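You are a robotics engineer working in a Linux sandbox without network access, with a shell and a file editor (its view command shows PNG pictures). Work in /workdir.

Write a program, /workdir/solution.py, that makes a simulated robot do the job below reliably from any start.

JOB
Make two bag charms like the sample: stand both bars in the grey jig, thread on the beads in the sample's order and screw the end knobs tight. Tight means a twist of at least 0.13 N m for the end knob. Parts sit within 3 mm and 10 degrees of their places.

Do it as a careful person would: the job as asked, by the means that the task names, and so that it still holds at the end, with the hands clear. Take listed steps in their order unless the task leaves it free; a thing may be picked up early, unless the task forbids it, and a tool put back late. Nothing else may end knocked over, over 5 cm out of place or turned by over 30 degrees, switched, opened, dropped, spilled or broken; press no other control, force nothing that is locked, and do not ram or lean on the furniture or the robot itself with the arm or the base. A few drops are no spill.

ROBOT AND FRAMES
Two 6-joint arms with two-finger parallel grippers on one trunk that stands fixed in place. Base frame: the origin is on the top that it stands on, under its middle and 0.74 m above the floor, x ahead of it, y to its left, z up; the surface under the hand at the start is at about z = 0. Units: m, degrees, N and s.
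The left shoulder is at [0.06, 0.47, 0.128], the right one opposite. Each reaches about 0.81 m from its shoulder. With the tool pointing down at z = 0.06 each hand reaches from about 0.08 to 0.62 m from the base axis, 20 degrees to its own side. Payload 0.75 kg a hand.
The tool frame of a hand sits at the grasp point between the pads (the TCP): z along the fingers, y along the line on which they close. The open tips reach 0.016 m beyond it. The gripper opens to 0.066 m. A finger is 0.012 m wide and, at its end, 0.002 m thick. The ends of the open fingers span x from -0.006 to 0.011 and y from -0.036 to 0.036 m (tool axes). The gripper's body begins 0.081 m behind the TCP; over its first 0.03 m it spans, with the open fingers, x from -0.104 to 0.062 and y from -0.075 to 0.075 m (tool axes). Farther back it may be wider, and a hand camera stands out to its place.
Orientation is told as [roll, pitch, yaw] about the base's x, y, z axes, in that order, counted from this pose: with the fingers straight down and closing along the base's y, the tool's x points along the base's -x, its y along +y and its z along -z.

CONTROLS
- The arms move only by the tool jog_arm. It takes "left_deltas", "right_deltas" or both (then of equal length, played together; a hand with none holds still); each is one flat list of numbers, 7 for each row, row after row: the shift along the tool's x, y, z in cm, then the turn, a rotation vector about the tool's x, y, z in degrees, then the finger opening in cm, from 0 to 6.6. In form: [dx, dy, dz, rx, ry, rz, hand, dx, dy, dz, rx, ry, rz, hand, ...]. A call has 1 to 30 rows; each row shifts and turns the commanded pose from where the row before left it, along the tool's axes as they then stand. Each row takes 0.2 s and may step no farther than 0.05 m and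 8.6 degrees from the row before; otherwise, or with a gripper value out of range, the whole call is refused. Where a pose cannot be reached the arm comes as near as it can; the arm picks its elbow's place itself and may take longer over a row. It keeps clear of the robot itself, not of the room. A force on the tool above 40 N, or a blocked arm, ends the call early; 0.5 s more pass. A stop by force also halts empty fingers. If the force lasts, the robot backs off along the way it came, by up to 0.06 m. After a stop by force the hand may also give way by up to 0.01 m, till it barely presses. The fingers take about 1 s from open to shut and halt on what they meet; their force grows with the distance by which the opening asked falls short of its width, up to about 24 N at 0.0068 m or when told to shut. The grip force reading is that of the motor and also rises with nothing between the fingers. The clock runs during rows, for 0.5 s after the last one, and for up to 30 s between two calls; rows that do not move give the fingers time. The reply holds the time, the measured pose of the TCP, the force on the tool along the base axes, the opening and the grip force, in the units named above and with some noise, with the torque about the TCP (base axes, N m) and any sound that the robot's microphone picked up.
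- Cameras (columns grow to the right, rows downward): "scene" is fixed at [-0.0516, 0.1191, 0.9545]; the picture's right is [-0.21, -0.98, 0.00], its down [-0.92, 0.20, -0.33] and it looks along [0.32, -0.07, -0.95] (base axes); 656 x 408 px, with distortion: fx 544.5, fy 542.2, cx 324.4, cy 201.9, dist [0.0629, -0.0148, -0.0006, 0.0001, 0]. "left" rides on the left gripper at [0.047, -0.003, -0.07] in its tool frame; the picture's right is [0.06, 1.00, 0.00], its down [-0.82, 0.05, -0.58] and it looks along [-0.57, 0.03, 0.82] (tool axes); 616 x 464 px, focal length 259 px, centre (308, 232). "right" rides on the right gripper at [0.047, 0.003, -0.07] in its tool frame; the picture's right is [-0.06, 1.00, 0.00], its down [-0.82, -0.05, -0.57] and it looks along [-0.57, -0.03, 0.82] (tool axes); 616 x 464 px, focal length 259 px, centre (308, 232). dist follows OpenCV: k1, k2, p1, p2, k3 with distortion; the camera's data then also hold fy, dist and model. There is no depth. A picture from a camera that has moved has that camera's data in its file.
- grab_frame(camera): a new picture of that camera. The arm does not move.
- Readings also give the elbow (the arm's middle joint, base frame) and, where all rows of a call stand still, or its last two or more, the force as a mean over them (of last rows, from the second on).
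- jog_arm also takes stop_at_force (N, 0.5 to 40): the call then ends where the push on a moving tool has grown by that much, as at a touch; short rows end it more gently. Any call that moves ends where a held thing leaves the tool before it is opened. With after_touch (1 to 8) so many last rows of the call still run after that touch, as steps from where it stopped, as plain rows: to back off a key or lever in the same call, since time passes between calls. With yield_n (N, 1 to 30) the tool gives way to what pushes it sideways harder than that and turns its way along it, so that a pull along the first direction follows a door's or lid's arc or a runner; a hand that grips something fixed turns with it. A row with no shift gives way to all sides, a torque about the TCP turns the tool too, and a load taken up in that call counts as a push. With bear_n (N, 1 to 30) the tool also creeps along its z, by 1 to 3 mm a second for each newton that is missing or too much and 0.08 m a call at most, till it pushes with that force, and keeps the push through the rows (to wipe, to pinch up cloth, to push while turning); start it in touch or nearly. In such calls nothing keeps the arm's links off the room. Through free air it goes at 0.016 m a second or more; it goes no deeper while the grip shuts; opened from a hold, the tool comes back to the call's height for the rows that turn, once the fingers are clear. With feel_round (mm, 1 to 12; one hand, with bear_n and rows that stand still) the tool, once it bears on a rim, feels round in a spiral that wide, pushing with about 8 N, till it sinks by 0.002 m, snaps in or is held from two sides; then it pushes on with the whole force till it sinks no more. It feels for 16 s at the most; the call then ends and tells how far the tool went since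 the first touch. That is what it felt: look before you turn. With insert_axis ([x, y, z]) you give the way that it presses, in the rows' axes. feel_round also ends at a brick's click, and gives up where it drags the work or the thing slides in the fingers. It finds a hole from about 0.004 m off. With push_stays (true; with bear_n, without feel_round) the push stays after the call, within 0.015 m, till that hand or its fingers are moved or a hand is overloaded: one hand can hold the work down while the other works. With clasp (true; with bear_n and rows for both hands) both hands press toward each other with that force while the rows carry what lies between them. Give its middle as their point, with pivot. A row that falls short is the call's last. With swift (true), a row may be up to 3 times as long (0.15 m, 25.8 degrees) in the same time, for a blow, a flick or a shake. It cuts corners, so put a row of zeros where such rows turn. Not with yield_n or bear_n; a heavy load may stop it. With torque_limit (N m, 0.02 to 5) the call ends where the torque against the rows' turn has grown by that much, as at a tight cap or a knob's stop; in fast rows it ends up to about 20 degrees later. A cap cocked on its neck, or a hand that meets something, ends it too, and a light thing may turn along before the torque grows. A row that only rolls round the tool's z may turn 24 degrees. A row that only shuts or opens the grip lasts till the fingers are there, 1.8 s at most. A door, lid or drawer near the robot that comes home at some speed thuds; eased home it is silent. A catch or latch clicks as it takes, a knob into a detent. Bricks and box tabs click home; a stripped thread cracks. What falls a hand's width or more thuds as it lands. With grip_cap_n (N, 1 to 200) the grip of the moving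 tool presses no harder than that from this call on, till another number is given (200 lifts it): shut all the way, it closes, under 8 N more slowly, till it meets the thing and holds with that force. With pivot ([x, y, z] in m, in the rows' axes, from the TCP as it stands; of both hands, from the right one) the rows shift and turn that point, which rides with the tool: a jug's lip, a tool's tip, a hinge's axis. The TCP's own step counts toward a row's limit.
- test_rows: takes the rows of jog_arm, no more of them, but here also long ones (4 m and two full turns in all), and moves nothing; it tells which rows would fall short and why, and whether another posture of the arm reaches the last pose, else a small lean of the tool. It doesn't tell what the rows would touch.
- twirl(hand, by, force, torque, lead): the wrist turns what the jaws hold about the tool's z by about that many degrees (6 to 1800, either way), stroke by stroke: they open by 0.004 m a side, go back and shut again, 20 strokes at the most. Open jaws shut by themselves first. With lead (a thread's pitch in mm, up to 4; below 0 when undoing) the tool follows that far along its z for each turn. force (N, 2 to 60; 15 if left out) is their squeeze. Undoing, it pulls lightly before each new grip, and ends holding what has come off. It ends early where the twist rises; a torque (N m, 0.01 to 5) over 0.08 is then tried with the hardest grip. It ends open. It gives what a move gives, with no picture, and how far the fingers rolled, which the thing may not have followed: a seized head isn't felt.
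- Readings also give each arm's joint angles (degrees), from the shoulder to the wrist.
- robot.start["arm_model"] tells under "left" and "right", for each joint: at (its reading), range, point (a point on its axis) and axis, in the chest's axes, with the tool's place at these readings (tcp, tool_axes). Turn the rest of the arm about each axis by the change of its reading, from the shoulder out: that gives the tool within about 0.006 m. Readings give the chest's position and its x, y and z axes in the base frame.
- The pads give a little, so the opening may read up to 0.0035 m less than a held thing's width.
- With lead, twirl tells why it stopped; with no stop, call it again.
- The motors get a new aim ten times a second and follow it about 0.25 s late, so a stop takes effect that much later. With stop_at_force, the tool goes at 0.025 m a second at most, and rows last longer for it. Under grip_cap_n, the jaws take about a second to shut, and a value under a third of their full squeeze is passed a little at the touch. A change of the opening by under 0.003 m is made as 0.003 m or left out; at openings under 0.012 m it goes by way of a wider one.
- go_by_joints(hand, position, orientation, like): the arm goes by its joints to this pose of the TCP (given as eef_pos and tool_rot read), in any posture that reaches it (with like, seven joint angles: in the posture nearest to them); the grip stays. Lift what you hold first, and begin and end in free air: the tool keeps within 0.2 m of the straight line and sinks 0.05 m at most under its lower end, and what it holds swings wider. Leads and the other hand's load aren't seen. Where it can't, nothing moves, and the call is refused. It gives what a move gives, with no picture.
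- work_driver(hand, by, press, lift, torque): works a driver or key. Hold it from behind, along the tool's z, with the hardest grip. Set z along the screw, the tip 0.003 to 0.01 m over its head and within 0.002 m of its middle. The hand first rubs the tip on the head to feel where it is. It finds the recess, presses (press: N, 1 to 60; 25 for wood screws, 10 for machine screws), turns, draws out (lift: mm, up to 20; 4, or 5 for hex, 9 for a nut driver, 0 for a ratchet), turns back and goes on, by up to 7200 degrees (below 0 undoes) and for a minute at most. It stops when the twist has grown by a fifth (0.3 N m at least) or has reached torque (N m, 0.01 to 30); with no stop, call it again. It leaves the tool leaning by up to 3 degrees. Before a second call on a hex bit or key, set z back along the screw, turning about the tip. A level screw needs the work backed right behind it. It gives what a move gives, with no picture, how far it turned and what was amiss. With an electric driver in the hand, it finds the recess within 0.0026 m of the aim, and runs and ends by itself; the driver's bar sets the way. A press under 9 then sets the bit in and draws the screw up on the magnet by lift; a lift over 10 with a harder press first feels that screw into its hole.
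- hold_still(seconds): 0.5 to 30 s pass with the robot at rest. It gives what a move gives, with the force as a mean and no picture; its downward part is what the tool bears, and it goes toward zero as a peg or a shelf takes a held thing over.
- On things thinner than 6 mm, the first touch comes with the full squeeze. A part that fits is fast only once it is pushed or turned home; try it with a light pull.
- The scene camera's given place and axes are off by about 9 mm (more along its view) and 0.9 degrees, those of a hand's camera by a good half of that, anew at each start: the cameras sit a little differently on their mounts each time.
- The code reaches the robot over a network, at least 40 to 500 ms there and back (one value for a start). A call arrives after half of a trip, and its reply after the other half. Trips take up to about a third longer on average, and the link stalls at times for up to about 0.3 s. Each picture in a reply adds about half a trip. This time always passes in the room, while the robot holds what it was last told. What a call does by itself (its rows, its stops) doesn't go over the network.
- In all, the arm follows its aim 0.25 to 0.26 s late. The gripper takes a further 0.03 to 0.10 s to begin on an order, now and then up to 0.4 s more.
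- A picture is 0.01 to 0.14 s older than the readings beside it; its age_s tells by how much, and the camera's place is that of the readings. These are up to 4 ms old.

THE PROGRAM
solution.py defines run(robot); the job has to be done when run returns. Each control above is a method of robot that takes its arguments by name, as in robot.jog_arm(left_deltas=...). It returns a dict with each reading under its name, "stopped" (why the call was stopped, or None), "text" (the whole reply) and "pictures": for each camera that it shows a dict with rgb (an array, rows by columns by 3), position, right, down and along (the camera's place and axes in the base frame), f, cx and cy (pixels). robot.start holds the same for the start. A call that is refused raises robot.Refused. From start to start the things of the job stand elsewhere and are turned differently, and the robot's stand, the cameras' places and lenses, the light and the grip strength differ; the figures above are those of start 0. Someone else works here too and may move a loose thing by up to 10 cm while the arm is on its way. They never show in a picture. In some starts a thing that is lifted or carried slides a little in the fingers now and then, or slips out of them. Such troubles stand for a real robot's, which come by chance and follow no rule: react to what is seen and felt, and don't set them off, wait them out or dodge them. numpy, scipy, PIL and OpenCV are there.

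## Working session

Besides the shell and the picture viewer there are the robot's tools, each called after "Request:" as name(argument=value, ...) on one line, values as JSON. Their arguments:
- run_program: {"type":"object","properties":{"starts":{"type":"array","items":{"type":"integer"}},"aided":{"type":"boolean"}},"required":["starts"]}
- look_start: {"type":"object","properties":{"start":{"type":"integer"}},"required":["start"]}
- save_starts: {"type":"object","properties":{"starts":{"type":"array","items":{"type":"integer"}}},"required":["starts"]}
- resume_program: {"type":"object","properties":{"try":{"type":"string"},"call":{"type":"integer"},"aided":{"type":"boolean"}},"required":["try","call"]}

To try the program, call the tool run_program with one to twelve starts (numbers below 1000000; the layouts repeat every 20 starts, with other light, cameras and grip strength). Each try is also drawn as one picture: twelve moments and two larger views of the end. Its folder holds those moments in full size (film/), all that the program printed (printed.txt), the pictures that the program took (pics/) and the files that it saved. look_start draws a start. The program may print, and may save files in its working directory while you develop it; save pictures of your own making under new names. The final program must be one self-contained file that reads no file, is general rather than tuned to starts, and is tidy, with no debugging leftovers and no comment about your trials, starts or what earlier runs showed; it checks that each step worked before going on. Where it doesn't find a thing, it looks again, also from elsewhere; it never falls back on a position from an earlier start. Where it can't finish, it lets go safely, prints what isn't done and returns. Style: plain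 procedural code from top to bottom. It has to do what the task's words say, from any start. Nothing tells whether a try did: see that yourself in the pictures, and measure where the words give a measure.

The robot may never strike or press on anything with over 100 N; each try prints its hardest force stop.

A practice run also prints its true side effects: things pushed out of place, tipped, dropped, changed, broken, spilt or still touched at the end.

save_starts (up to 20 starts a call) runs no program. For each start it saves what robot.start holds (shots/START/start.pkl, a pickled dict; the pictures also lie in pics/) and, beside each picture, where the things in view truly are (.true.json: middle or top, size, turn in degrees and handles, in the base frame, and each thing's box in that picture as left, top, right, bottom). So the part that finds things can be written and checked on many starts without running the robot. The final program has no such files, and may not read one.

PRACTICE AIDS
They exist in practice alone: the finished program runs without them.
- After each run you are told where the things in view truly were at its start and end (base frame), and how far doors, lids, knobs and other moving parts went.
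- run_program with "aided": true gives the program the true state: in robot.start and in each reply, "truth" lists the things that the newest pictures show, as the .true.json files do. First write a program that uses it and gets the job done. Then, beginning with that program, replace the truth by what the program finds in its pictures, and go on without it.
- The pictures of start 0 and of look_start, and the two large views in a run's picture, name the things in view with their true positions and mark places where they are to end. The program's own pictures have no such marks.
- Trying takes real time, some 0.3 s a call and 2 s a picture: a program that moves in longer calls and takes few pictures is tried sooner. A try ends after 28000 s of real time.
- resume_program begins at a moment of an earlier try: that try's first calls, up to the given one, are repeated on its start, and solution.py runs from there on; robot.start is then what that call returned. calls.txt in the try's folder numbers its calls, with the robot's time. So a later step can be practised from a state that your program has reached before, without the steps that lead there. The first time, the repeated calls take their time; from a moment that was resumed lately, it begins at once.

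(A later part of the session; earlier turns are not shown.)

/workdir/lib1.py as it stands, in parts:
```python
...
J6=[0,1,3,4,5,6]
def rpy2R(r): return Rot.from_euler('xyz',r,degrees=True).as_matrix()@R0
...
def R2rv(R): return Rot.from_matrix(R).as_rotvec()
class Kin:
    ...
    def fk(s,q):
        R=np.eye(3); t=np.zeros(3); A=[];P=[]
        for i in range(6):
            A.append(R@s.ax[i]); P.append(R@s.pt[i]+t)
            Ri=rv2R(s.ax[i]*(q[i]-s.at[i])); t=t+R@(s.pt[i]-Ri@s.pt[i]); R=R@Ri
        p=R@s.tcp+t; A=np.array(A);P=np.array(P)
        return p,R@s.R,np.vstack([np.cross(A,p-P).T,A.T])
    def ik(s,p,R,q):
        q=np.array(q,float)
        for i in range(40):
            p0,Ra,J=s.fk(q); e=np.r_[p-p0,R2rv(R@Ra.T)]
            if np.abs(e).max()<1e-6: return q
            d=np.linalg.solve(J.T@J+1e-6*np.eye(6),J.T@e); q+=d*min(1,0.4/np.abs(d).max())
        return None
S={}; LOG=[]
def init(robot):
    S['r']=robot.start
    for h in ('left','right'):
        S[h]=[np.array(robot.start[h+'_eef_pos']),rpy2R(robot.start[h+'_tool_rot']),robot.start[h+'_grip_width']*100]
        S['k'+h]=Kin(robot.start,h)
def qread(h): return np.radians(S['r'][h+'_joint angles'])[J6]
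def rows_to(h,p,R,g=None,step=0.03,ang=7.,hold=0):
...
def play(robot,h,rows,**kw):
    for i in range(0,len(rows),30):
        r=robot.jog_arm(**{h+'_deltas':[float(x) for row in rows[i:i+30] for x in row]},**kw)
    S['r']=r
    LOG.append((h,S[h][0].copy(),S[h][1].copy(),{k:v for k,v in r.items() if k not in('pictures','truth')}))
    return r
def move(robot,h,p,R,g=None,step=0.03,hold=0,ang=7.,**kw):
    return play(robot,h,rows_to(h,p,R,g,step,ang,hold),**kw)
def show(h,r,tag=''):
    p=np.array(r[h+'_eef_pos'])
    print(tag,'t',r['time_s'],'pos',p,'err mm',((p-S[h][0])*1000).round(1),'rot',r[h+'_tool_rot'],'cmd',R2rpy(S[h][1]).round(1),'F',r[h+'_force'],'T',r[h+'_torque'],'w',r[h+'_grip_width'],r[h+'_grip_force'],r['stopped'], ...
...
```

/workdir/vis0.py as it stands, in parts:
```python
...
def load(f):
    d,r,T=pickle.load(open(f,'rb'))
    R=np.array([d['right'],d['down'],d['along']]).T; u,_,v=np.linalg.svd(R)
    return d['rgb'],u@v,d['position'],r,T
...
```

```bash
cd /workdir; cat >> lib1.py <<'E'
def qfine(K,r,h):
    q=np.radians(r[h+'_joint angles'])[J6]; p=np.array(r[h+'_eef_pos']); R=rpy2R(r[h+'_tool_rot'])
    p0,Ra,J=K.fk(q); e=np.r_[p-p0,R2rv(R@Ra.T)]
    W=np.r_[[1e4]*3,[573]*3]
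    A=np.vstack([J*W[:,None],np.eye(6)*573]); return q+np.linalg.lstsq(A,np.r_[e*W,np.zeros(6)],rcond=None)[0]
E
cat > exp5.py <<'E'
np.set_printoptions(suppress=True,precision=2,linewidth=200)
def run(robot):
    init(robot)
    r=robot.test_rows(left_deltas=[0,0,0,0,0,0,6.6]); print(r['text'], r.keys())
    r=robot.test_rows(left_deltas=[-100,0,0,0,0,0,6.6]); print(r['text'])
    r=robot.test_rows(left_deltas=[0,0,0,0,0,300,6.6]); print(r['text'])
    move(robot,'right',[0.3,-0.36,0.3],rpy2R([0,0,0]))
    h='left'; K=S['k'+h]
    R=Rot.from_euler('z',-65,degrees=True).as_matrix()@rpy2R([0,-25,0])
    move(robot,h,[0.25,0.1,0.25],R)
    r=move(robot,h,[0.22,-0.03,0.13],R); show(h,r)
    qc0=K.ik(S[h][0],S[h][1],qread(h)); q0=qfine(K,r,h)
    out=[]
    seq=list(np.arange(0,1.6,0.15))+list(np.arange(1.5,-1.6,-0.15))+list(np.arange(-1.5,0.1,0.15))+[0,0,0,1.5,1.5,1.5,1.5,0,0,0,-1.5,-1.5,-1.5,0,0,1,1,1.3,1.3,1.4,1.4]
    for d in seq:
        qc=qc0+np.radians(d)*np.array([1,1,-1,1,1,1])
        p,R,_=K.fk(qc); r=move(robot,h,p,R)
        q=qfine(K,r,h); J=K.fk(q)[2]; tau=J.T@np.r_[r[h+'_force'],r[h+'_torque']]
        print('%5.2f'%d,np.degrees(q-qc0)*np.array([1,1,-1,1,1,1]),tau)
        out.append((d,np.degrees(q-qc0)*np.array([1,1,-1,1,1,1]),tau))
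    pickle.dump(out,open('out.pk','wb'))
E
cat lib1.py exp5.py > solution.py
cat > plot.py <<'E'
import cv2,numpy as np
def plot(series,w=600,h=400,title=''):
    im=np.full((h,w,3),255,np.uint8)
    X=np.concatenate([np.asarray(s[0],float) for s in series]);Y=np.concatenate([np.asarray(s[1],float) for s in series])
    x0,x1,y0,y1=X.min(),X.max(),Y.min(),Y.max(); x1+=1e-9;y1+=1e-9
    f=lambda x,y:(int(40+(x-x0)/(x1-x0)*(w-50)),int(h-25-(y-y0)/(y1-y0)*(h-50)))
    for v in np.linspace(y0,y1,6): cv2.line(im,f(x0,v),f(x1,v),(220,220,220)); cv2.putText(im,'%.2f'%v,(0,f(x0,v)[1]),0,0.35,(0,0,0))
    for v in np.linspace(x0,x1,7): cv2.line(im,f(v,y0),f(v,y1),(220,220,220)); cv2.putText(im,'%.2f'%v,(f(v,y0)[0]-15,h-8),0,0.35,(0,0,0))
    cols=[(0,0,255),(255,0,0),(0,150,0),(0,0,0),(200,0,200),(0,150,200)]
    for k,s in enumerate(series):
        P=[f(x,y) for x,y in zip(s[0],s[1])]
        for i,p in enumerate(P):
            cv2.circle(im,p,2,cols[k%6],-1)
            if i and len(s)<3: cv2.line(im,P[i-1],p,cols[k%6])
    cv2.putText(im,title,(50,15),0,0.5,(0,0,0)); return im
def grid(ims,nc,f='v/a.png'):
    ims=list(ims)
    while len(ims)%nc: ims.append(np.zeros_like(ims[0]))
    cv2.imwrite(f,np.vstack([np.hstack(ims[i:i+nc]) for i in range(0,len(ims),nc)]))
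E
```

```text
(no output)
```

Request:
run_program(starts=[17])

```text
start 17: the program ran to its end; ended at 76 s after 70 calls; force stops 0; side effects: none; picture: runs/007_start17/film.png
truly, at the start (base frame, m): beading jig middle [0.201, -0.018, 0.012], turned -175.0 degrees; charm bar middle [0.275, -0.114, 0.055], turned -73.0 degrees; teal bead middle [0.357, 0.29, 0.011], turned 113.0 degrees; white bead middle [0.391, 0.211, 0.009], turned 113.0 degrees; pink bead middle [0.272, 0.253, 0.012], turned 113.0 degrees; yellow bead middle [0.306, 0.174, 0.009], turned 113.0 degrees; blue bead middle [0.289, 0.214, 0.011], turned 113.0 degrees; charm bar middle [0.29, -0.161, 0.055], turned -73.0 degrees; teal bead middle [0.297, 0.311, 0.011], turned 113.0 degrees; white bead middle [0.332, 0.232, 0.009], turned 113.0 degrees; pink bead middle [0.349, 0.193, 0.012], turned 113.0 degrees; yellow bead middle [0.255, 0.293, 0.009], turned 113.0 degrees; blue bead middle [0.374, 0.25, 0.011], turned 113.0 degrees; end knob middle [0.383, -0.102, 0.008], turned 97.0 degrees; end knob middle [0.211, -0.131, 0.008], turned 79.0 degrees; sample charm middle [0.368, -0.004, 0.075], turned -78.0 degrees
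truly, at the end (base frame, m): beading jig middle [0.201, -0.018, 0.012], turned -175.0 degrees; charm bar middle [0.275, -0.114, 0.055], turned -73.0 degrees; teal bead middle [0.357, 0.29, 0.011], turned 113.0 degrees; white bead middle [0.391, 0.211, 0.009], turned 113.0 degrees; pink bead middle [0.272, 0.253, 0.012], turned 113.0 degrees; yellow bead middle [0.306, 0.174, 0.009], turned 113.0 degrees; blue bead middle [0.289, 0.214, 0.011], turned 113.0 degrees; charm bar middle [0.29, -0.161, 0.055], turned -73.0 degrees; teal bead middle [0.297, 0.311, 0.011], turned 113.0 degrees; white bead middle [0.332, 0.232, 0.009], turned 113.0 degrees; pink bead middle [0.349, 0.193, 0.012], turned 113.0 degrees; yellow bead middle [0.255, 0.293, 0.009], turned 113.0 degrees; blue bead middle [0.374, 0.25, 0.011], turned 113.0 degrees; end knob middle [0.383, -0.102, 0.008], turned 97.0 degrees; end knob middle [0.211, -0.131, 0.008], turned 79.0 degrees; bar holder middle [0.282, -0.137, 0.011], turned -73.0 degrees
1.8   0.06]
-1.35 [-1.29  0.11 -1.08 -2.21 -0.85 -1.09] [-0.45  1.23 -0.82 -0.07 -0.91  0.06]
-1.20 [-1.28  0.09 -1.07 -2.05 -0.84 -1.09] [-0.15  0.99 -1.54 -0.19 -1.31 -0.07]
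-1.05 [-1.06  0.07 -1.06 -2.03 -0.87 -0.8 ] [-0.07  0.96 -1.08 -0.19 -1.05 -0.08]
-0.90 [-0.95  0.04 -1.07 -1.53 -0.83 -0.6 ] [ 0.09  1.73  1.3   0.01  0.15 -0.03]
-0.75 [-0.85  0.03 -1.02 -1.53 -0.72 -0.6 ] [-0.51  1.1   0.92 -0.11  0.12  0.  ]
-0.60 [-0.61  0.02 -0.97 -1.52 -0.41 -0.3 ] [-0.33  1.95  2.65 -0.03  1.01 -0.05]
-0.45 [-0.52  0.02 -0.78 -1.5  -0.31 -0.18] [-0.43  1.82  3.04  0.03  1.33 -0.01]
-0.30 [-0.37  0.07 -0.67 -1.5  -0.24  0.03] [-0.11  1.24  2.76  0.03  1.32 -0.06]
-0.15 [-0.2   0.03 -0.09 -1.22  0.48  0.23] [-0.36  1.05  3.34 -0.11  1.79 -0.08]
-0.00 [ 0.03  0.12 -0.08 -0.94  0.48  0.34] [-0.12 -0.17  2.31 -0.06  1.54 -0.06]
 0.00 [ 0.04  0.15 -0.04 -0.91  0.49  0.33] [-0.29  0.47  2.56 -0.13  1.51 -0.09]
 0.00 [ 0.04  0.16 -0.02 -0.91  0.48  0.33] [-0.75  0.3   2.64 -0.21  1.62 -0.03]
 0.00 [ 0.04  0.17 -0.01 -0.91  0.48  0.33] [-0.22  0.4   2.49 -0.09  1.47 -0.09]
 1.50 [1.57 1.94 1.83 0.67 1.95 1.4 ] [-0.79  0.94  3.64 -0.26  2.12 -0.07]
 1.50 [1.54 2.04 1.94 0.77 2.04 1.4 ] [-0.44  0.61  3.27 -0.15  1.92 -0.06]
 1.50 [1.55 2.05 1.99 0.77 2.07 1.4 ] [-0.38  0.47  3.16 -0.12  1.9  -0.05]
 1.50 [1.55 2.07 2.01 0.78 2.06 1.41] [-0.06  0.46  2.81 -0.04  1.66 -0.06]
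 0.00 [ 0.13  2.    1.26 -0.61  1.04  0.49] [ 0.41  0.4  -3.32  0.11 -2.27  0.04]
 0.00 [ 0.14  1.98  1.25 -0.65  1.06  0.5 ] [ 0.44  0.32 -3.02  0.15 -2.06  0.1 ]
 0.00 [ 0.14  1.96  1.24 -0.65  1.08  0.5 ] [ 0.13  0.74 -2.29  0.05 -1.7   0.06]
-1.50 [-1.28  0.72  0.31 -2.   -0.   -1.19] [ 0.02  0.85 -3.01 -0.   -2.19  0.05]
-1.50 [-1.27  0.67  0.23 -2.   -0.07 -1.19] [-0.03 -0.11 -3.69 -0.07 -2.34  0.07]
-1.50 [-1.28  0.62  0.19 -2.   -0.1  -1.19] [ 0.09  0.15 -3.09 -0.05 -1.99  0.04]
 0.00 [ 0.02  0.65  0.24 -0.81  0.18 -0.18] [-0.11  0.35  2.02 -0.08  1.08 -0.09]
 0.00 [ 0.01  0.69  0.32 -0.51  0.38 -0.19] [ 0.17  1.12  3.03  0.04  1.54 -0.07]
 1.00 [ 1.2   1.26  1.04 -0.1   1.43  1.43] [ 0.15  0.69  3.35  0.03  1.92 -0.1 ]
 1.00 [1.17 1.29 1.1  0.27 1.38 1.39] [ 0.39  0.61  2.84  0.14  1.65 -0.04]
 1.30 [1.17 1.31 1.1  0.52 1.4  1.4 ] [-0.18 -1.01  0.42 -0.16  0.81 -0.09]
 1.30 [1.16 1.33 1.12 0.57 1.39 1.38] [-0.63 -0.42  0.9  -0.25  0.93 -0.06]
 1.40 [1.17 1.36 1.12 0.55 1.34 1.49] [-0.44 -0.46  0.89 -0.18  0.98 -0.04]
 1.40 [1.18 1.36 1.12 0.55 1.34 1.49] [-0.03 -0.76  0.65 -0.06  0.85 -0.05]
```

```bash
cd /workdir; d=$(ls -d runs/* | tail -1); head -8 $d/printed.txt; python3 -c "
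from plot import *; import pickle
o=pickle.load(open('$d/out.pk','rb')); d=[a[0] for a in o]; q=np.array([a[1] for a in o]); t=np.array([a[2] for a in o])
n=np.arange(len(d))
grid([plot([(n,d),(n,q[:,j])],title='j%d'%j) for j in range(6)]+[plot([(d-q[:,j],t[:,j],0)],h=400,title='tau j%d'%j) for j in range(6)],3)
"
```

```text
every row is in reach dict_keys(['stopped', 'text', 'every row is in reach', 'pictures'])
left hand would fall short: row 1 (row 1: joint 5 at its end (1 is at the shoulder); short by 0.848 m and 0.0 degrees; no clear posture reaches the last pose from here)
left hand would fall short: row 1 (row 1: joint 6 at its end (1 is at the shoulder); short by 0.001 m and 93.0 degrees; another posture of the arm reaches the last pose)
 t 9.1 pos [ 0.22 -0.03  0.13] err mm [-3.1  3.1 -4.4] rot [0.6, -24.3, -65.3] cmd [  0. -25. -65.] F [-2.7, 9.9, -0.7] T [0.28, 0.14, 0.04] w 0.0659 0.0 None q [74.1, 18.7, 0.0, 87.8, -5.5, 49.7, 11.6]
 0.00 [ 0.44  0.04 -0.58 -0.84  0.16  0.71] [-0.28  0.25  2.81  0.05  2.03  0.01]
 0.15 [ 0.47  0.16 -0.31 -0.84  0.19  0.72] [-0.24  0.63  3.5   0.09  2.22  0.01]
 0.30 [ 0.45  0.36 -0.08 -0.52  0.27  0.84] [ 0.38  0.46  3.32  0.1   1.96 -0.06]
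 0.45 [ 0.6   0.41 -0.02 -0.52  0.39  1.01] [-0.23 -0.5   1.75 -0.01  1.37 -0.01]
```

View /workdir/v/a.png

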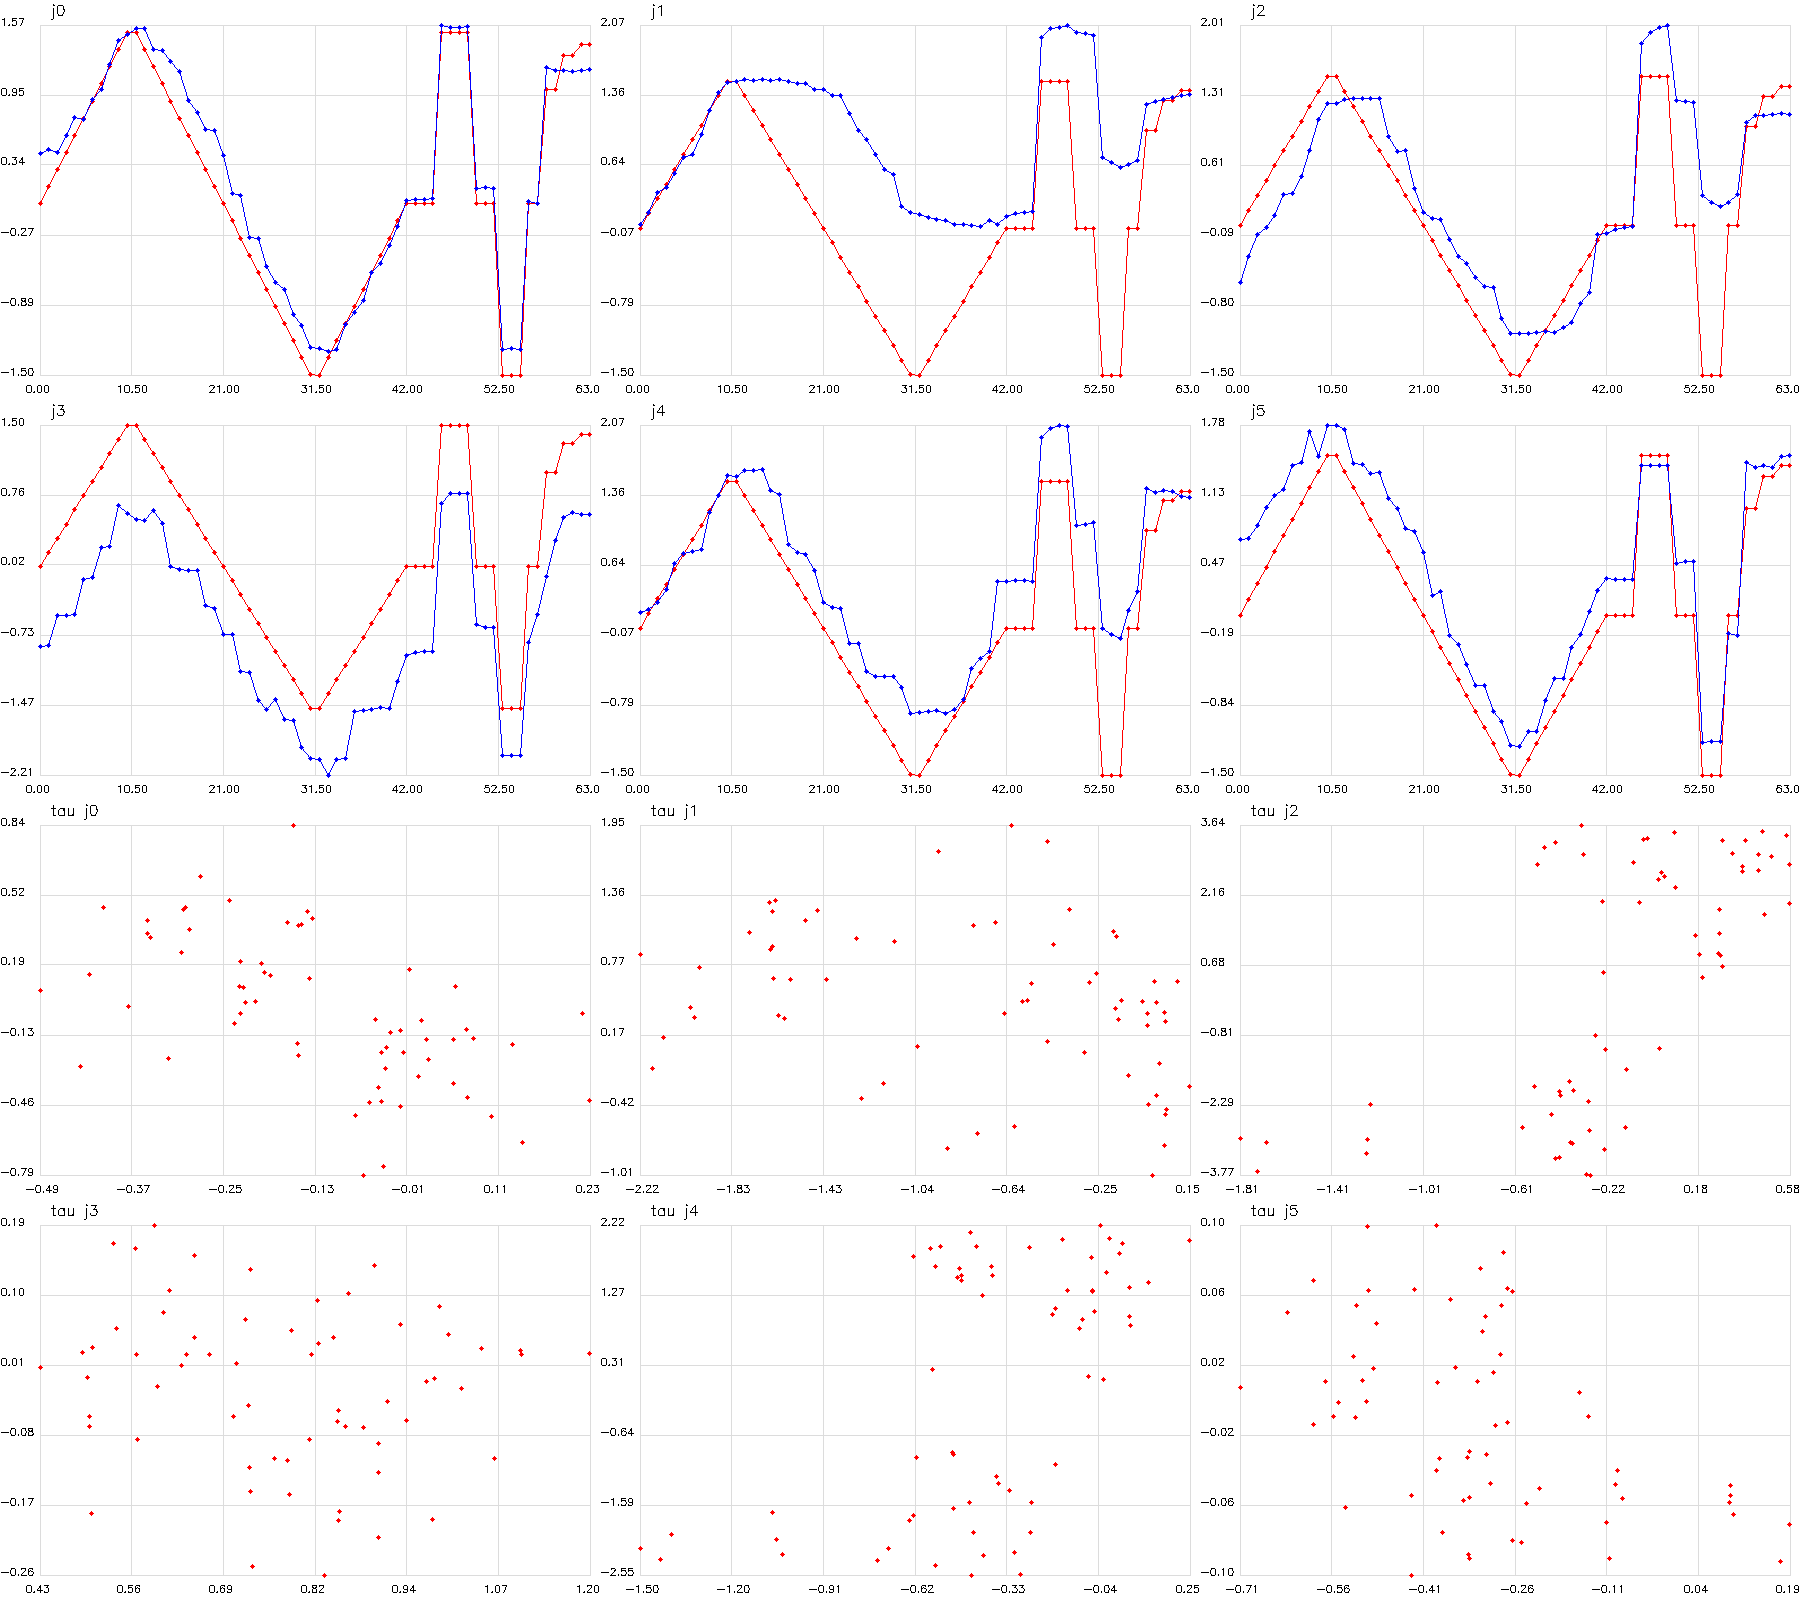

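```bash
cd /workdir; cat > exp6.py <<'E'
np.set_printoptions(suppress=True,precision=1,linewidth=200)
def run(robot):
    init(robot)
    move(robot,'right',[0.3,-0.36,0.3],rpy2R([0,0,0]))
    for h,R,P in (('left',Rot.from_euler('z',-65,degrees=True).as_matrix()@rpy2R([0,-25,0]),np.array([0.22,-0.03,0.11])),('right',rpy2R([0,0,5]),np.array([0.22,-0.03,0.06]))):
        K=S['k'+h]
        move(robot,h,P+[0,0,0.12],R)
        u=P-K.pt[0]; u[2]=0; u/=np.linalg.norm(u); A=np.array([u,[-u[1],u[0],0],[0,0,1]])
        def st(tag,tg):
            r=S['r']; e=np.array(r[h+'_eef_pos'])-tg; Rr=rpy2R(r[h+'_tool_rot'])
            print(tag,'err',A@e*1000,'cmd-meas',A@(S[h][0]-r[h+'_eef_pos'])*1000,'rot',A@np.degrees(R2rv(Rr@R.T)),'F',A@r[h+'_force']); return e
        for trial in range(3):
            tg=P+[0.01*trial,0,0.03]
            move(robot,h,tg+[0,0,0.05],R); move(robot,h,tg,R); e=st('arr',tg)
            if trial==0:
                for i in range(8):
                    move(robot,h,S[h][0]-e,R); e=st('hover',tg)
            if trial==1:
                for i in range(10):
                    tg=tg-[0,0,0.003]
                    move(robot,h,S[h][0]-e*[0.8,0.8,0.5]-[0,0,0.003],R); e=st('desc',tg)
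                for i in range(4):
                    robot.hold_still(seconds=1); S['r']=robot.hold_still(seconds=0.5); st('still',tg)
            if trial==2:
                for i in range(5):
                    c=S[h][0]-e; rows=[]
                    qc=K.ik(c,R,qread(h))
                    for k,a in enumerate(np.linspace(1,0,9)):
                        d=np.radians([0.4,1.3,-0.8,0.5,0.6,0.5])*a*(-1)**k
                        p1,R1,_=K.fk(qc+d); rows+=rows_to(h,p1,R1)
                    play(robot,h,rows); e=st('dith',tg)
        move(robot,h,P+[0,0,0.15],R); move(robot,h,[0.3,0.36*(1 if h=='left' else -1),0.3],rpy2R([0,0,0]))
E
cat lib1.py exp6.py > solution.py
```

```text
(no output)
```

Request:
run_program(starts=[17])

```text
start 17: the program ran to its end; ended at 124 s after 81 calls; force stops 0; side effects: none; picture: runs/008_start17/film.png
truly, at the start (base frame, m): beading jig middle [0.201, -0.018, 0.012], turned -175.0 degrees; charm bar middle [0.275, -0.114, 0.055], turned -73.0 degrees; teal bead middle [0.357, 0.29, 0.011], turned 113.0 degrees; white bead middle [0.391, 0.211, 0.009], turned 113.0 degrees; pink bead middle [0.272, 0.253, 0.012], turned 113.0 degrees; yellow bead middle [0.306, 0.174, 0.009], turned 113.0 degrees; blue bead middle [0.289, 0.214, 0.011], turned 113.0 degrees; charm bar middle [0.29, -0.161, 0.055], turned -73.0 degrees; teal bead middle [0.297, 0.311, 0.011], turned 113.0 degrees; white bead middle [0.332, 0.232, 0.009], turned 113.0 degrees; pink bead middle [0.349, 0.193, 0.012], turned 113.0 degrees; yellow bead middle [0.255, 0.293, 0.009], turned 113.0 degrees; blue bead middle [0.374, 0.25, 0.011], turned 113.0 degrees; end knob middle [0.383, -0.102, 0.008], turned 97.0 degrees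; end knob middle [0.211, -0.131, 0.008], turned 79.0 degrees; sample charm middle [0.368, -0.004, 0.075], turned -78.0 degrees
truly, at the end (base frame, m): beading jig middle [0.201, -0.018, 0.012], turned -175.0 degrees; charm bar middle [0.275, -0.114, 0.055], turned -73.0 degrees; teal bead middle [0.357, 0.29, 0.011], turned 113.0 degrees; white bead middle [0.391, 0.211, 0.009], turned 113.0 degrees; pink bead middle [0.272, 0.253, 0.012], turned 113.0 degrees; yellow bead middle [0.306, 0.174, 0.009], turned 113.0 degrees; blue bead middle [0.289, 0.214, 0.011], turned 113.0 degrees; charm bar middle [0.29, -0.161, 0.055], turned -73.0 degrees; teal bead middle [0.297, 0.311, 0.011], turned 113.0 degrees; white bead middle [0.332, 0.232, 0.009], turned 113.0 degrees; pink bead middle [0.349, 0.193, 0.012], turned 113.0 degrees; yellow bead middle [0.255, 0.293, 0.009], turned 113.0 degrees; blue bead middle [0.374, 0.25, 0.011], turned 113.0 degrees; end knob middle [0.383, -0.102, 0.008], turned 97.0 degrees; end knob middle [0.211, -0.131, 0.008], turned 79.0 degrees; rack side middle [0.312, -0.405, 0.085], turned -90.0 degrees
meas [ 1.4  1.2 -4.8] rot [-0.1 -0.6 -0.2] F [-2.5  0.7  2. ]
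hover err [-1.2 -0.4 -2. ] cmd-meas [ 2.6  1.7 -2.8] rot [-0.1 -0.5 -0.2] F [-12.7  -0.4  -1.5]
hover err [-0.3  0.5 -0.8] cmd-meas [ 2.9  1.2 -2. ] rot [-0.1 -0.5 -0.2] F [-12.4   0.6  -1.4]
hover err [0.5 0.5 0.4] cmd-meas [ 2.4  0.7 -2.4] rot [-0.1 -0.5 -0.2] F [-11.5  -0.2  -0.9]
hover err [0.7 0.5 0.6] cmd-meas [ 1.7  0.2 -3. ] rot [-0.1 -0.5 -0.2] F [-11.9  -0.2  -0.8]
hover err [0.8 0.4 0.6] cmd-meas [ 0.9 -0.2 -3.6] rot [-0.1 -0.5 -0.2] F [-5.1  0.7  0.8]
hover err [0.8 0.4 0.5] cmd-meas [ 0.1 -0.6 -4.1] rot [-0.1 -0.5 -0.2] F [2.3 0.  3.4]
arr err [0.4 1.3 8.7] cmd-meas [-0.4 -1.3 -8.7] rot [-0.1 -0.7 -0.2] F [1.4 0.5 3.4]
desc err [-0.1  0.7  3.3] cmd-meas [-0.2 -1.8 -7.7] rot [-0.1 -0.8 -0.2] F [1.  1.1 4.1]
desc err [ 0.6 -1.1  1. ] cmd-meas [-0.9 -0.6 -7. ] rot [-0.1 -0.8 -0.2] F [1.4 0.3 3.4]
desc err [-0.5 -1.2  0.2] cmd-meas [-0.2  0.5 -6.7] rot [-0.1 -0.7 -0.2] F [ 0.5 -0.2  3.8]
desc err [-0.9 -1.3  0.4] cmd-meas [ 0.6  1.5 -7. ] rot [-0.1 -0.8 -0.2] F [0.9 0.1 5.5]
desc err [-0.2 -1.1  0.3] cmd-meas [ 0.6  2.4 -7.1] rot [-0.1 -0.8 -0.3] F [1.3 0.5 4.8]
desc err [-0.1  0.7  0.2] cmd-meas [ 0.7  1.5 -7.2] rot [-0.1 -0.7 -0.2] F [ 1.1 -0.1  3.2]
desc err [0.4 0.7 0. ] cmd-meas [ 0.3  0.9 -7.1] rot [-0.1 -0.8 -0.2] F [ 1.3 -0.4  4.3]
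desc err [0.8 0.7 0.6] cmd-meas [-0.4  0.4 -7.7] rot [-0.2 -0.8 -0.2] F [0.6 0.2 4.3]
desc err [-0.2  0.8 -0.1] cmd-meas [-0.1 -0.3 -7.3] rot [-0.1 -0.7 -0.2] F [ 0.1 -0.2  4.1]
desc err [0.5 0.6 0.2] cmd-meas [-0.6 -0.7 -7.5] rot [-0.1 -0.7 -0.2] F [1.2 1.  3.6]
still err [-0.1 -0.1 -1.2] cmd-meas [-0.1 -0.  -6.1] rot [-0.2 -0.6 -0.2] F [1.3 0.5 3.3]
still err [-0.6  0.1 -1.7] cmd-meas [ 0.4 -0.2 -5.6] rot [-0.1 -0.5 -0.2] F [0.7 0.4 3. ]
still err [-0.4 -0.5 -2.1] cmd-meas [ 0.2  0.3 -5.2] rot [-0.1 -0.5 -0.2] F [ 0.  -0.3  2.3]
still err [-0.6 -0.4 -2.6] cmd-meas [ 0.5  0.3 -4.7] rot [-0.1 -0.4 -0.2] F [-1.   0.1  1.7]
arr err [-1.4  0.4  9.2] cmd-meas [ 1.4 -0.4 -9.2] rot [-0.2 -0.8 -0.2] F [1.  0.6 4.5]
dith err [-0.6 -1.  -7.4] cmd-meas [ 2.   0.5 -1.8] rot [ 0.   0.  -0.3] F [-9.9  1.  -1.8]
dith err [ 0.5  0.9 -4.6] cmd-meas [ 1.5 -0.4  2.8] rot [ 0.1  0.5 -0.3] F [-4.9  0.  -3.8]
dith err [-0.3 -0.6 -1. ] cmd-meas [1.8 0.2 3.8] rot [-0.1  0.7 -0.1] F [ 0.1  0.  -1.8]
dith err [ 0.  -0.1  1. ] cmd-meas [1.8 0.3 2.8] rot [ 0.1  0.6 -0.1] F [-4.8  0.6 -3.2]
dith err [0.  0.8 0.9] cmd-meas [ 1.8 -0.4  1.9] rot [ 0.1  0.5 -0.1] F [-3.4 -0.5 -3.1]
```

```bash
cd /workdir; d=$(ls -d runs/* | tail -1); head -42 $d/printed.txt
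```

```text
arr err [ 2.5 -0.3  3.6] cmd-meas [-2.5  0.3 -3.6] rot [ 0.6 -0.  -0.1] F [ 0.5 -0.2  3.4]
hover err [ 0.2 -0.7 -3.4] cmd-meas [-2.7  1.  -0.2] rot [ 0.6  0.3 -0.2] F [ 2.5 -0.4  3.2]
hover err [-0.2 -0.4 -4.2] cmd-meas [-2.5  1.3  4. ] rot [ 0.6  0.4 -0.2] F [ 1.8 -0.4 -0.5]
hover err [-2.3 -0.2 -4.9] cmd-meas [-0.2  1.5  8.9] rot [ 0.7  1.  -0.1] F [-2.8  1.4 -3.2]
hover err [-1.4  0.2 -0.1] cmd-meas [1.2 1.3 9. ] rot [ 0.7  1.1 -0.2] F [-3.5 -0.7 -3.5]
hover err [-1.4  0.6  0.1] cmd-meas [2.6 0.8 8.9] rot [ 0.7  1.1 -0.2] F [-5.   0.1 -3.6]
hover err [0.3 0.5 3.1] cmd-meas [2.3 0.2 5.8] rot [ 0.7  0.7 -0.1] F [-8.   1.  -3.7]
hover err [1.3 0.5 3.8] cmd-meas [ 1.  -0.3  2. ] rot [ 0.7  0.5 -0.2] F [-4.5 -0.5  1. ]
hover err [1.5 0.5 1.1] cmd-meas [-0.6 -0.8  0.9] rot [ 0.7  0.3 -0.3] F [2.5 1.  4. ]
arr err [-1.2 -1.3  2.8] cmd-meas [ 1.2  1.3 -2.8] rot [ 0.6  0.2 -0.3] F [ 1.6 -0.1  2.7]
desc err [-0.2  0.1  1. ] cmd-meas [ 1.2  1.  -2.4] rot [ 0.5  0.1 -0.2] F [-0.  -0.4  4.1]
desc err [ 1.  -0.1  0.6] cmd-meas [ 0.1  1.1 -2.5] rot [ 0.6 -0.  -0.2] F [ 1.  -0.3  4.9]
desc err [ 0.5 -0.2  0.5] cmd-meas [-0.1  1.2 -2.7] rot [ 0.6 -0.  -0.2] F [-0.  -0.4  3.8]
desc err [0.  0.  0.1] cmd-meas [-0.   1.2 -2.5] rot [ 0.6 -0.  -0.3] F [-0.   1.2  4.5]
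desc err [0.1 0.4 0.2] cmd-meas [-0.2  0.8 -2.7] rot [ 0.6 -0.  -0.3] F [1.1 0.7 3.7]
desc err [ 0.4  0.5 -0.8] cmd-meas [-0.5  0.4 -1.8] rot [ 0.6 -0.  -0.2] F [1.3 1.1 3.9]
desc err [ 0.2  0.6 -0.4] cmd-meas [-0.6 -0.1 -1.8] rot [ 0.6 -0.  -0.2] F [ 0.6 -0.1  3.9]
desc err [ 0.6  0.9 -0.8] cmd-meas [-1.2 -0.8 -1.2] rot [ 0.6 -0.  -0.1] F [0.6 0.  3.5]
desc err [-0.5  0.9 -0.4] cmd-meas [-0.6 -1.6 -1.2] rot [ 0.5  0.1 -0. ] F [ 1.7 -0.2  4.1]
desc err [-0.6  0.2 -0.4] cmd-meas [-0.1 -1.6 -1. ] rot [ 0.6 -0.   0.1] F [0.3 1.  3.6]
still err [-0.9 -0.  -1.6] cmd-meas [ 0.3 -1.4  0.2] rot [0.6 0.1 0.1] F [-1.1 -0.4  2.8]
still err [-1.  -0.1 -2.4] cmd-meas [ 0.3 -1.3  1. ] rot [0.6 0.2 0.1] F [-0.6 -0.   2.5]
still err [-1.1 -0.1 -2.9] cmd-meas [ 0.4 -1.3  1.5] rot [ 0.6  0.3 -0. ] F [-1.4  0.5  1.9]
still err [-1.2 -0.6 -3.4] cmd-meas [ 0.5 -0.8  2. ] rot [ 0.6  0.3 -0. ] F [-0.8  0.1  1.8]
arr err [ 3.  -0.7  1.9] cmd-meas [-3.   0.7 -1.9] rot [ 0.6 -0.  -0.3] F [ 1.5 -0.6  3.8]
dith err [ -2.7   1.4 -11.6] cmd-meas [-0.3 -0.7  9.7] rot [ 0.7  1.1 -0.1] F [ 6.7 -1.  -1.5]
dith err [-0.4  0.4  1.1] cmd-meas [ 0.  -1.2  8.6] rot [ 0.6  1.3 -0.2] F [ 3.1  0.2 -0.9]
dith err [-0.2 -0.4  0. ] cmd-meas [ 0.3 -0.8  8.6] rot [ 0.8  1.1 -0.1] F [-0.1  0.  -2.1]
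dith err [1.2 1.  0. ] cmd-meas [-0.9 -1.8  8.6] rot [ 0.8  0.9 -0.1] F [ 0.8 -0.6 -0.6]
dith err [-1.9 -0.1 -3.7] cmd-meas [ 1.  -1.7 12.3] rot [ 0.8  1.5 -0. ] F [-1.9 -1.  -5.3]
arr err [-0.2 -0.4  5.8] cmd-meas [ 0.2  0.4 -5.8] rot [-0.1 -0.8  0. ] F [1.3 0.6 4.3]
hover err [-0.5 -0.4  0.1] cmd-meas [ 0.7  0.8 -5.9] rot [-0.1 -0.8 -0.1] F [ 0.6 -0.5  4.9]
hover err [-0.7 -0.5 -1.1] cmd-meas [ 1.4  1.2 -4.8] rot [-0.1 -0.6 -0.2] F [-2.5  0.7  2. ]
hover err [-1.2 -0.4 -2. ] cmd-meas [ 2.6  1.7 -2.8] rot [-0.1 -0.5 -0.2] F [-12.7  -0.4  -1.5]
hover err [-0.3  0.5 -0.8] cmd-meas [ 2.9  1.2 -2. ] rot [-0.1 -0.5 -0.2] F [-12.4   0.6  -1.4]
hover err [0.5 0.5 0.4] cmd-meas [ 2.4  0.7 -2.4] rot [-0.1 -0.5 -0.2] F [-11.5  -0.2  -0.9]
hover err [0.7 0.5 0.6] cmd-meas [ 1.7  0.2 -3. ] rot [-0.1 -0.5 -0.2] F [-11.9  -0.2  -0.8]
hover err [0.8 0.4 0.6] cmd-meas [ 0.9 -0.2 -3.6] rot [-0.1 -0.5 -0.2] F [-5.1  0.7  0.8]
hover err [0.8 0.4 0.5] cmd-meas [ 0.1 -0.6 -4.1] rot [-0.1 -0.5 -0.2] F [2.3 0.  3.4]
arr err [0.4 1.3 8.7] cmd-meas [-0.4 -1.3 -8.7] rot [-0.1 -0.7 -0.2] F [1.4 0.5 3.4]
desc err [-0.1  0.7  3.3] cmd-meas [-0.2 -1.8 -7.7] rot [-0.1 -0.8 -0.2] F [1.  1.1 4.1]
desc err [ 0.6 -1.1  1. ] cmd-meas [-0.9 -0.6 -7. ] rot [-0.1 -0.8 -0.2] F [1.4 0.3 3.4]
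```

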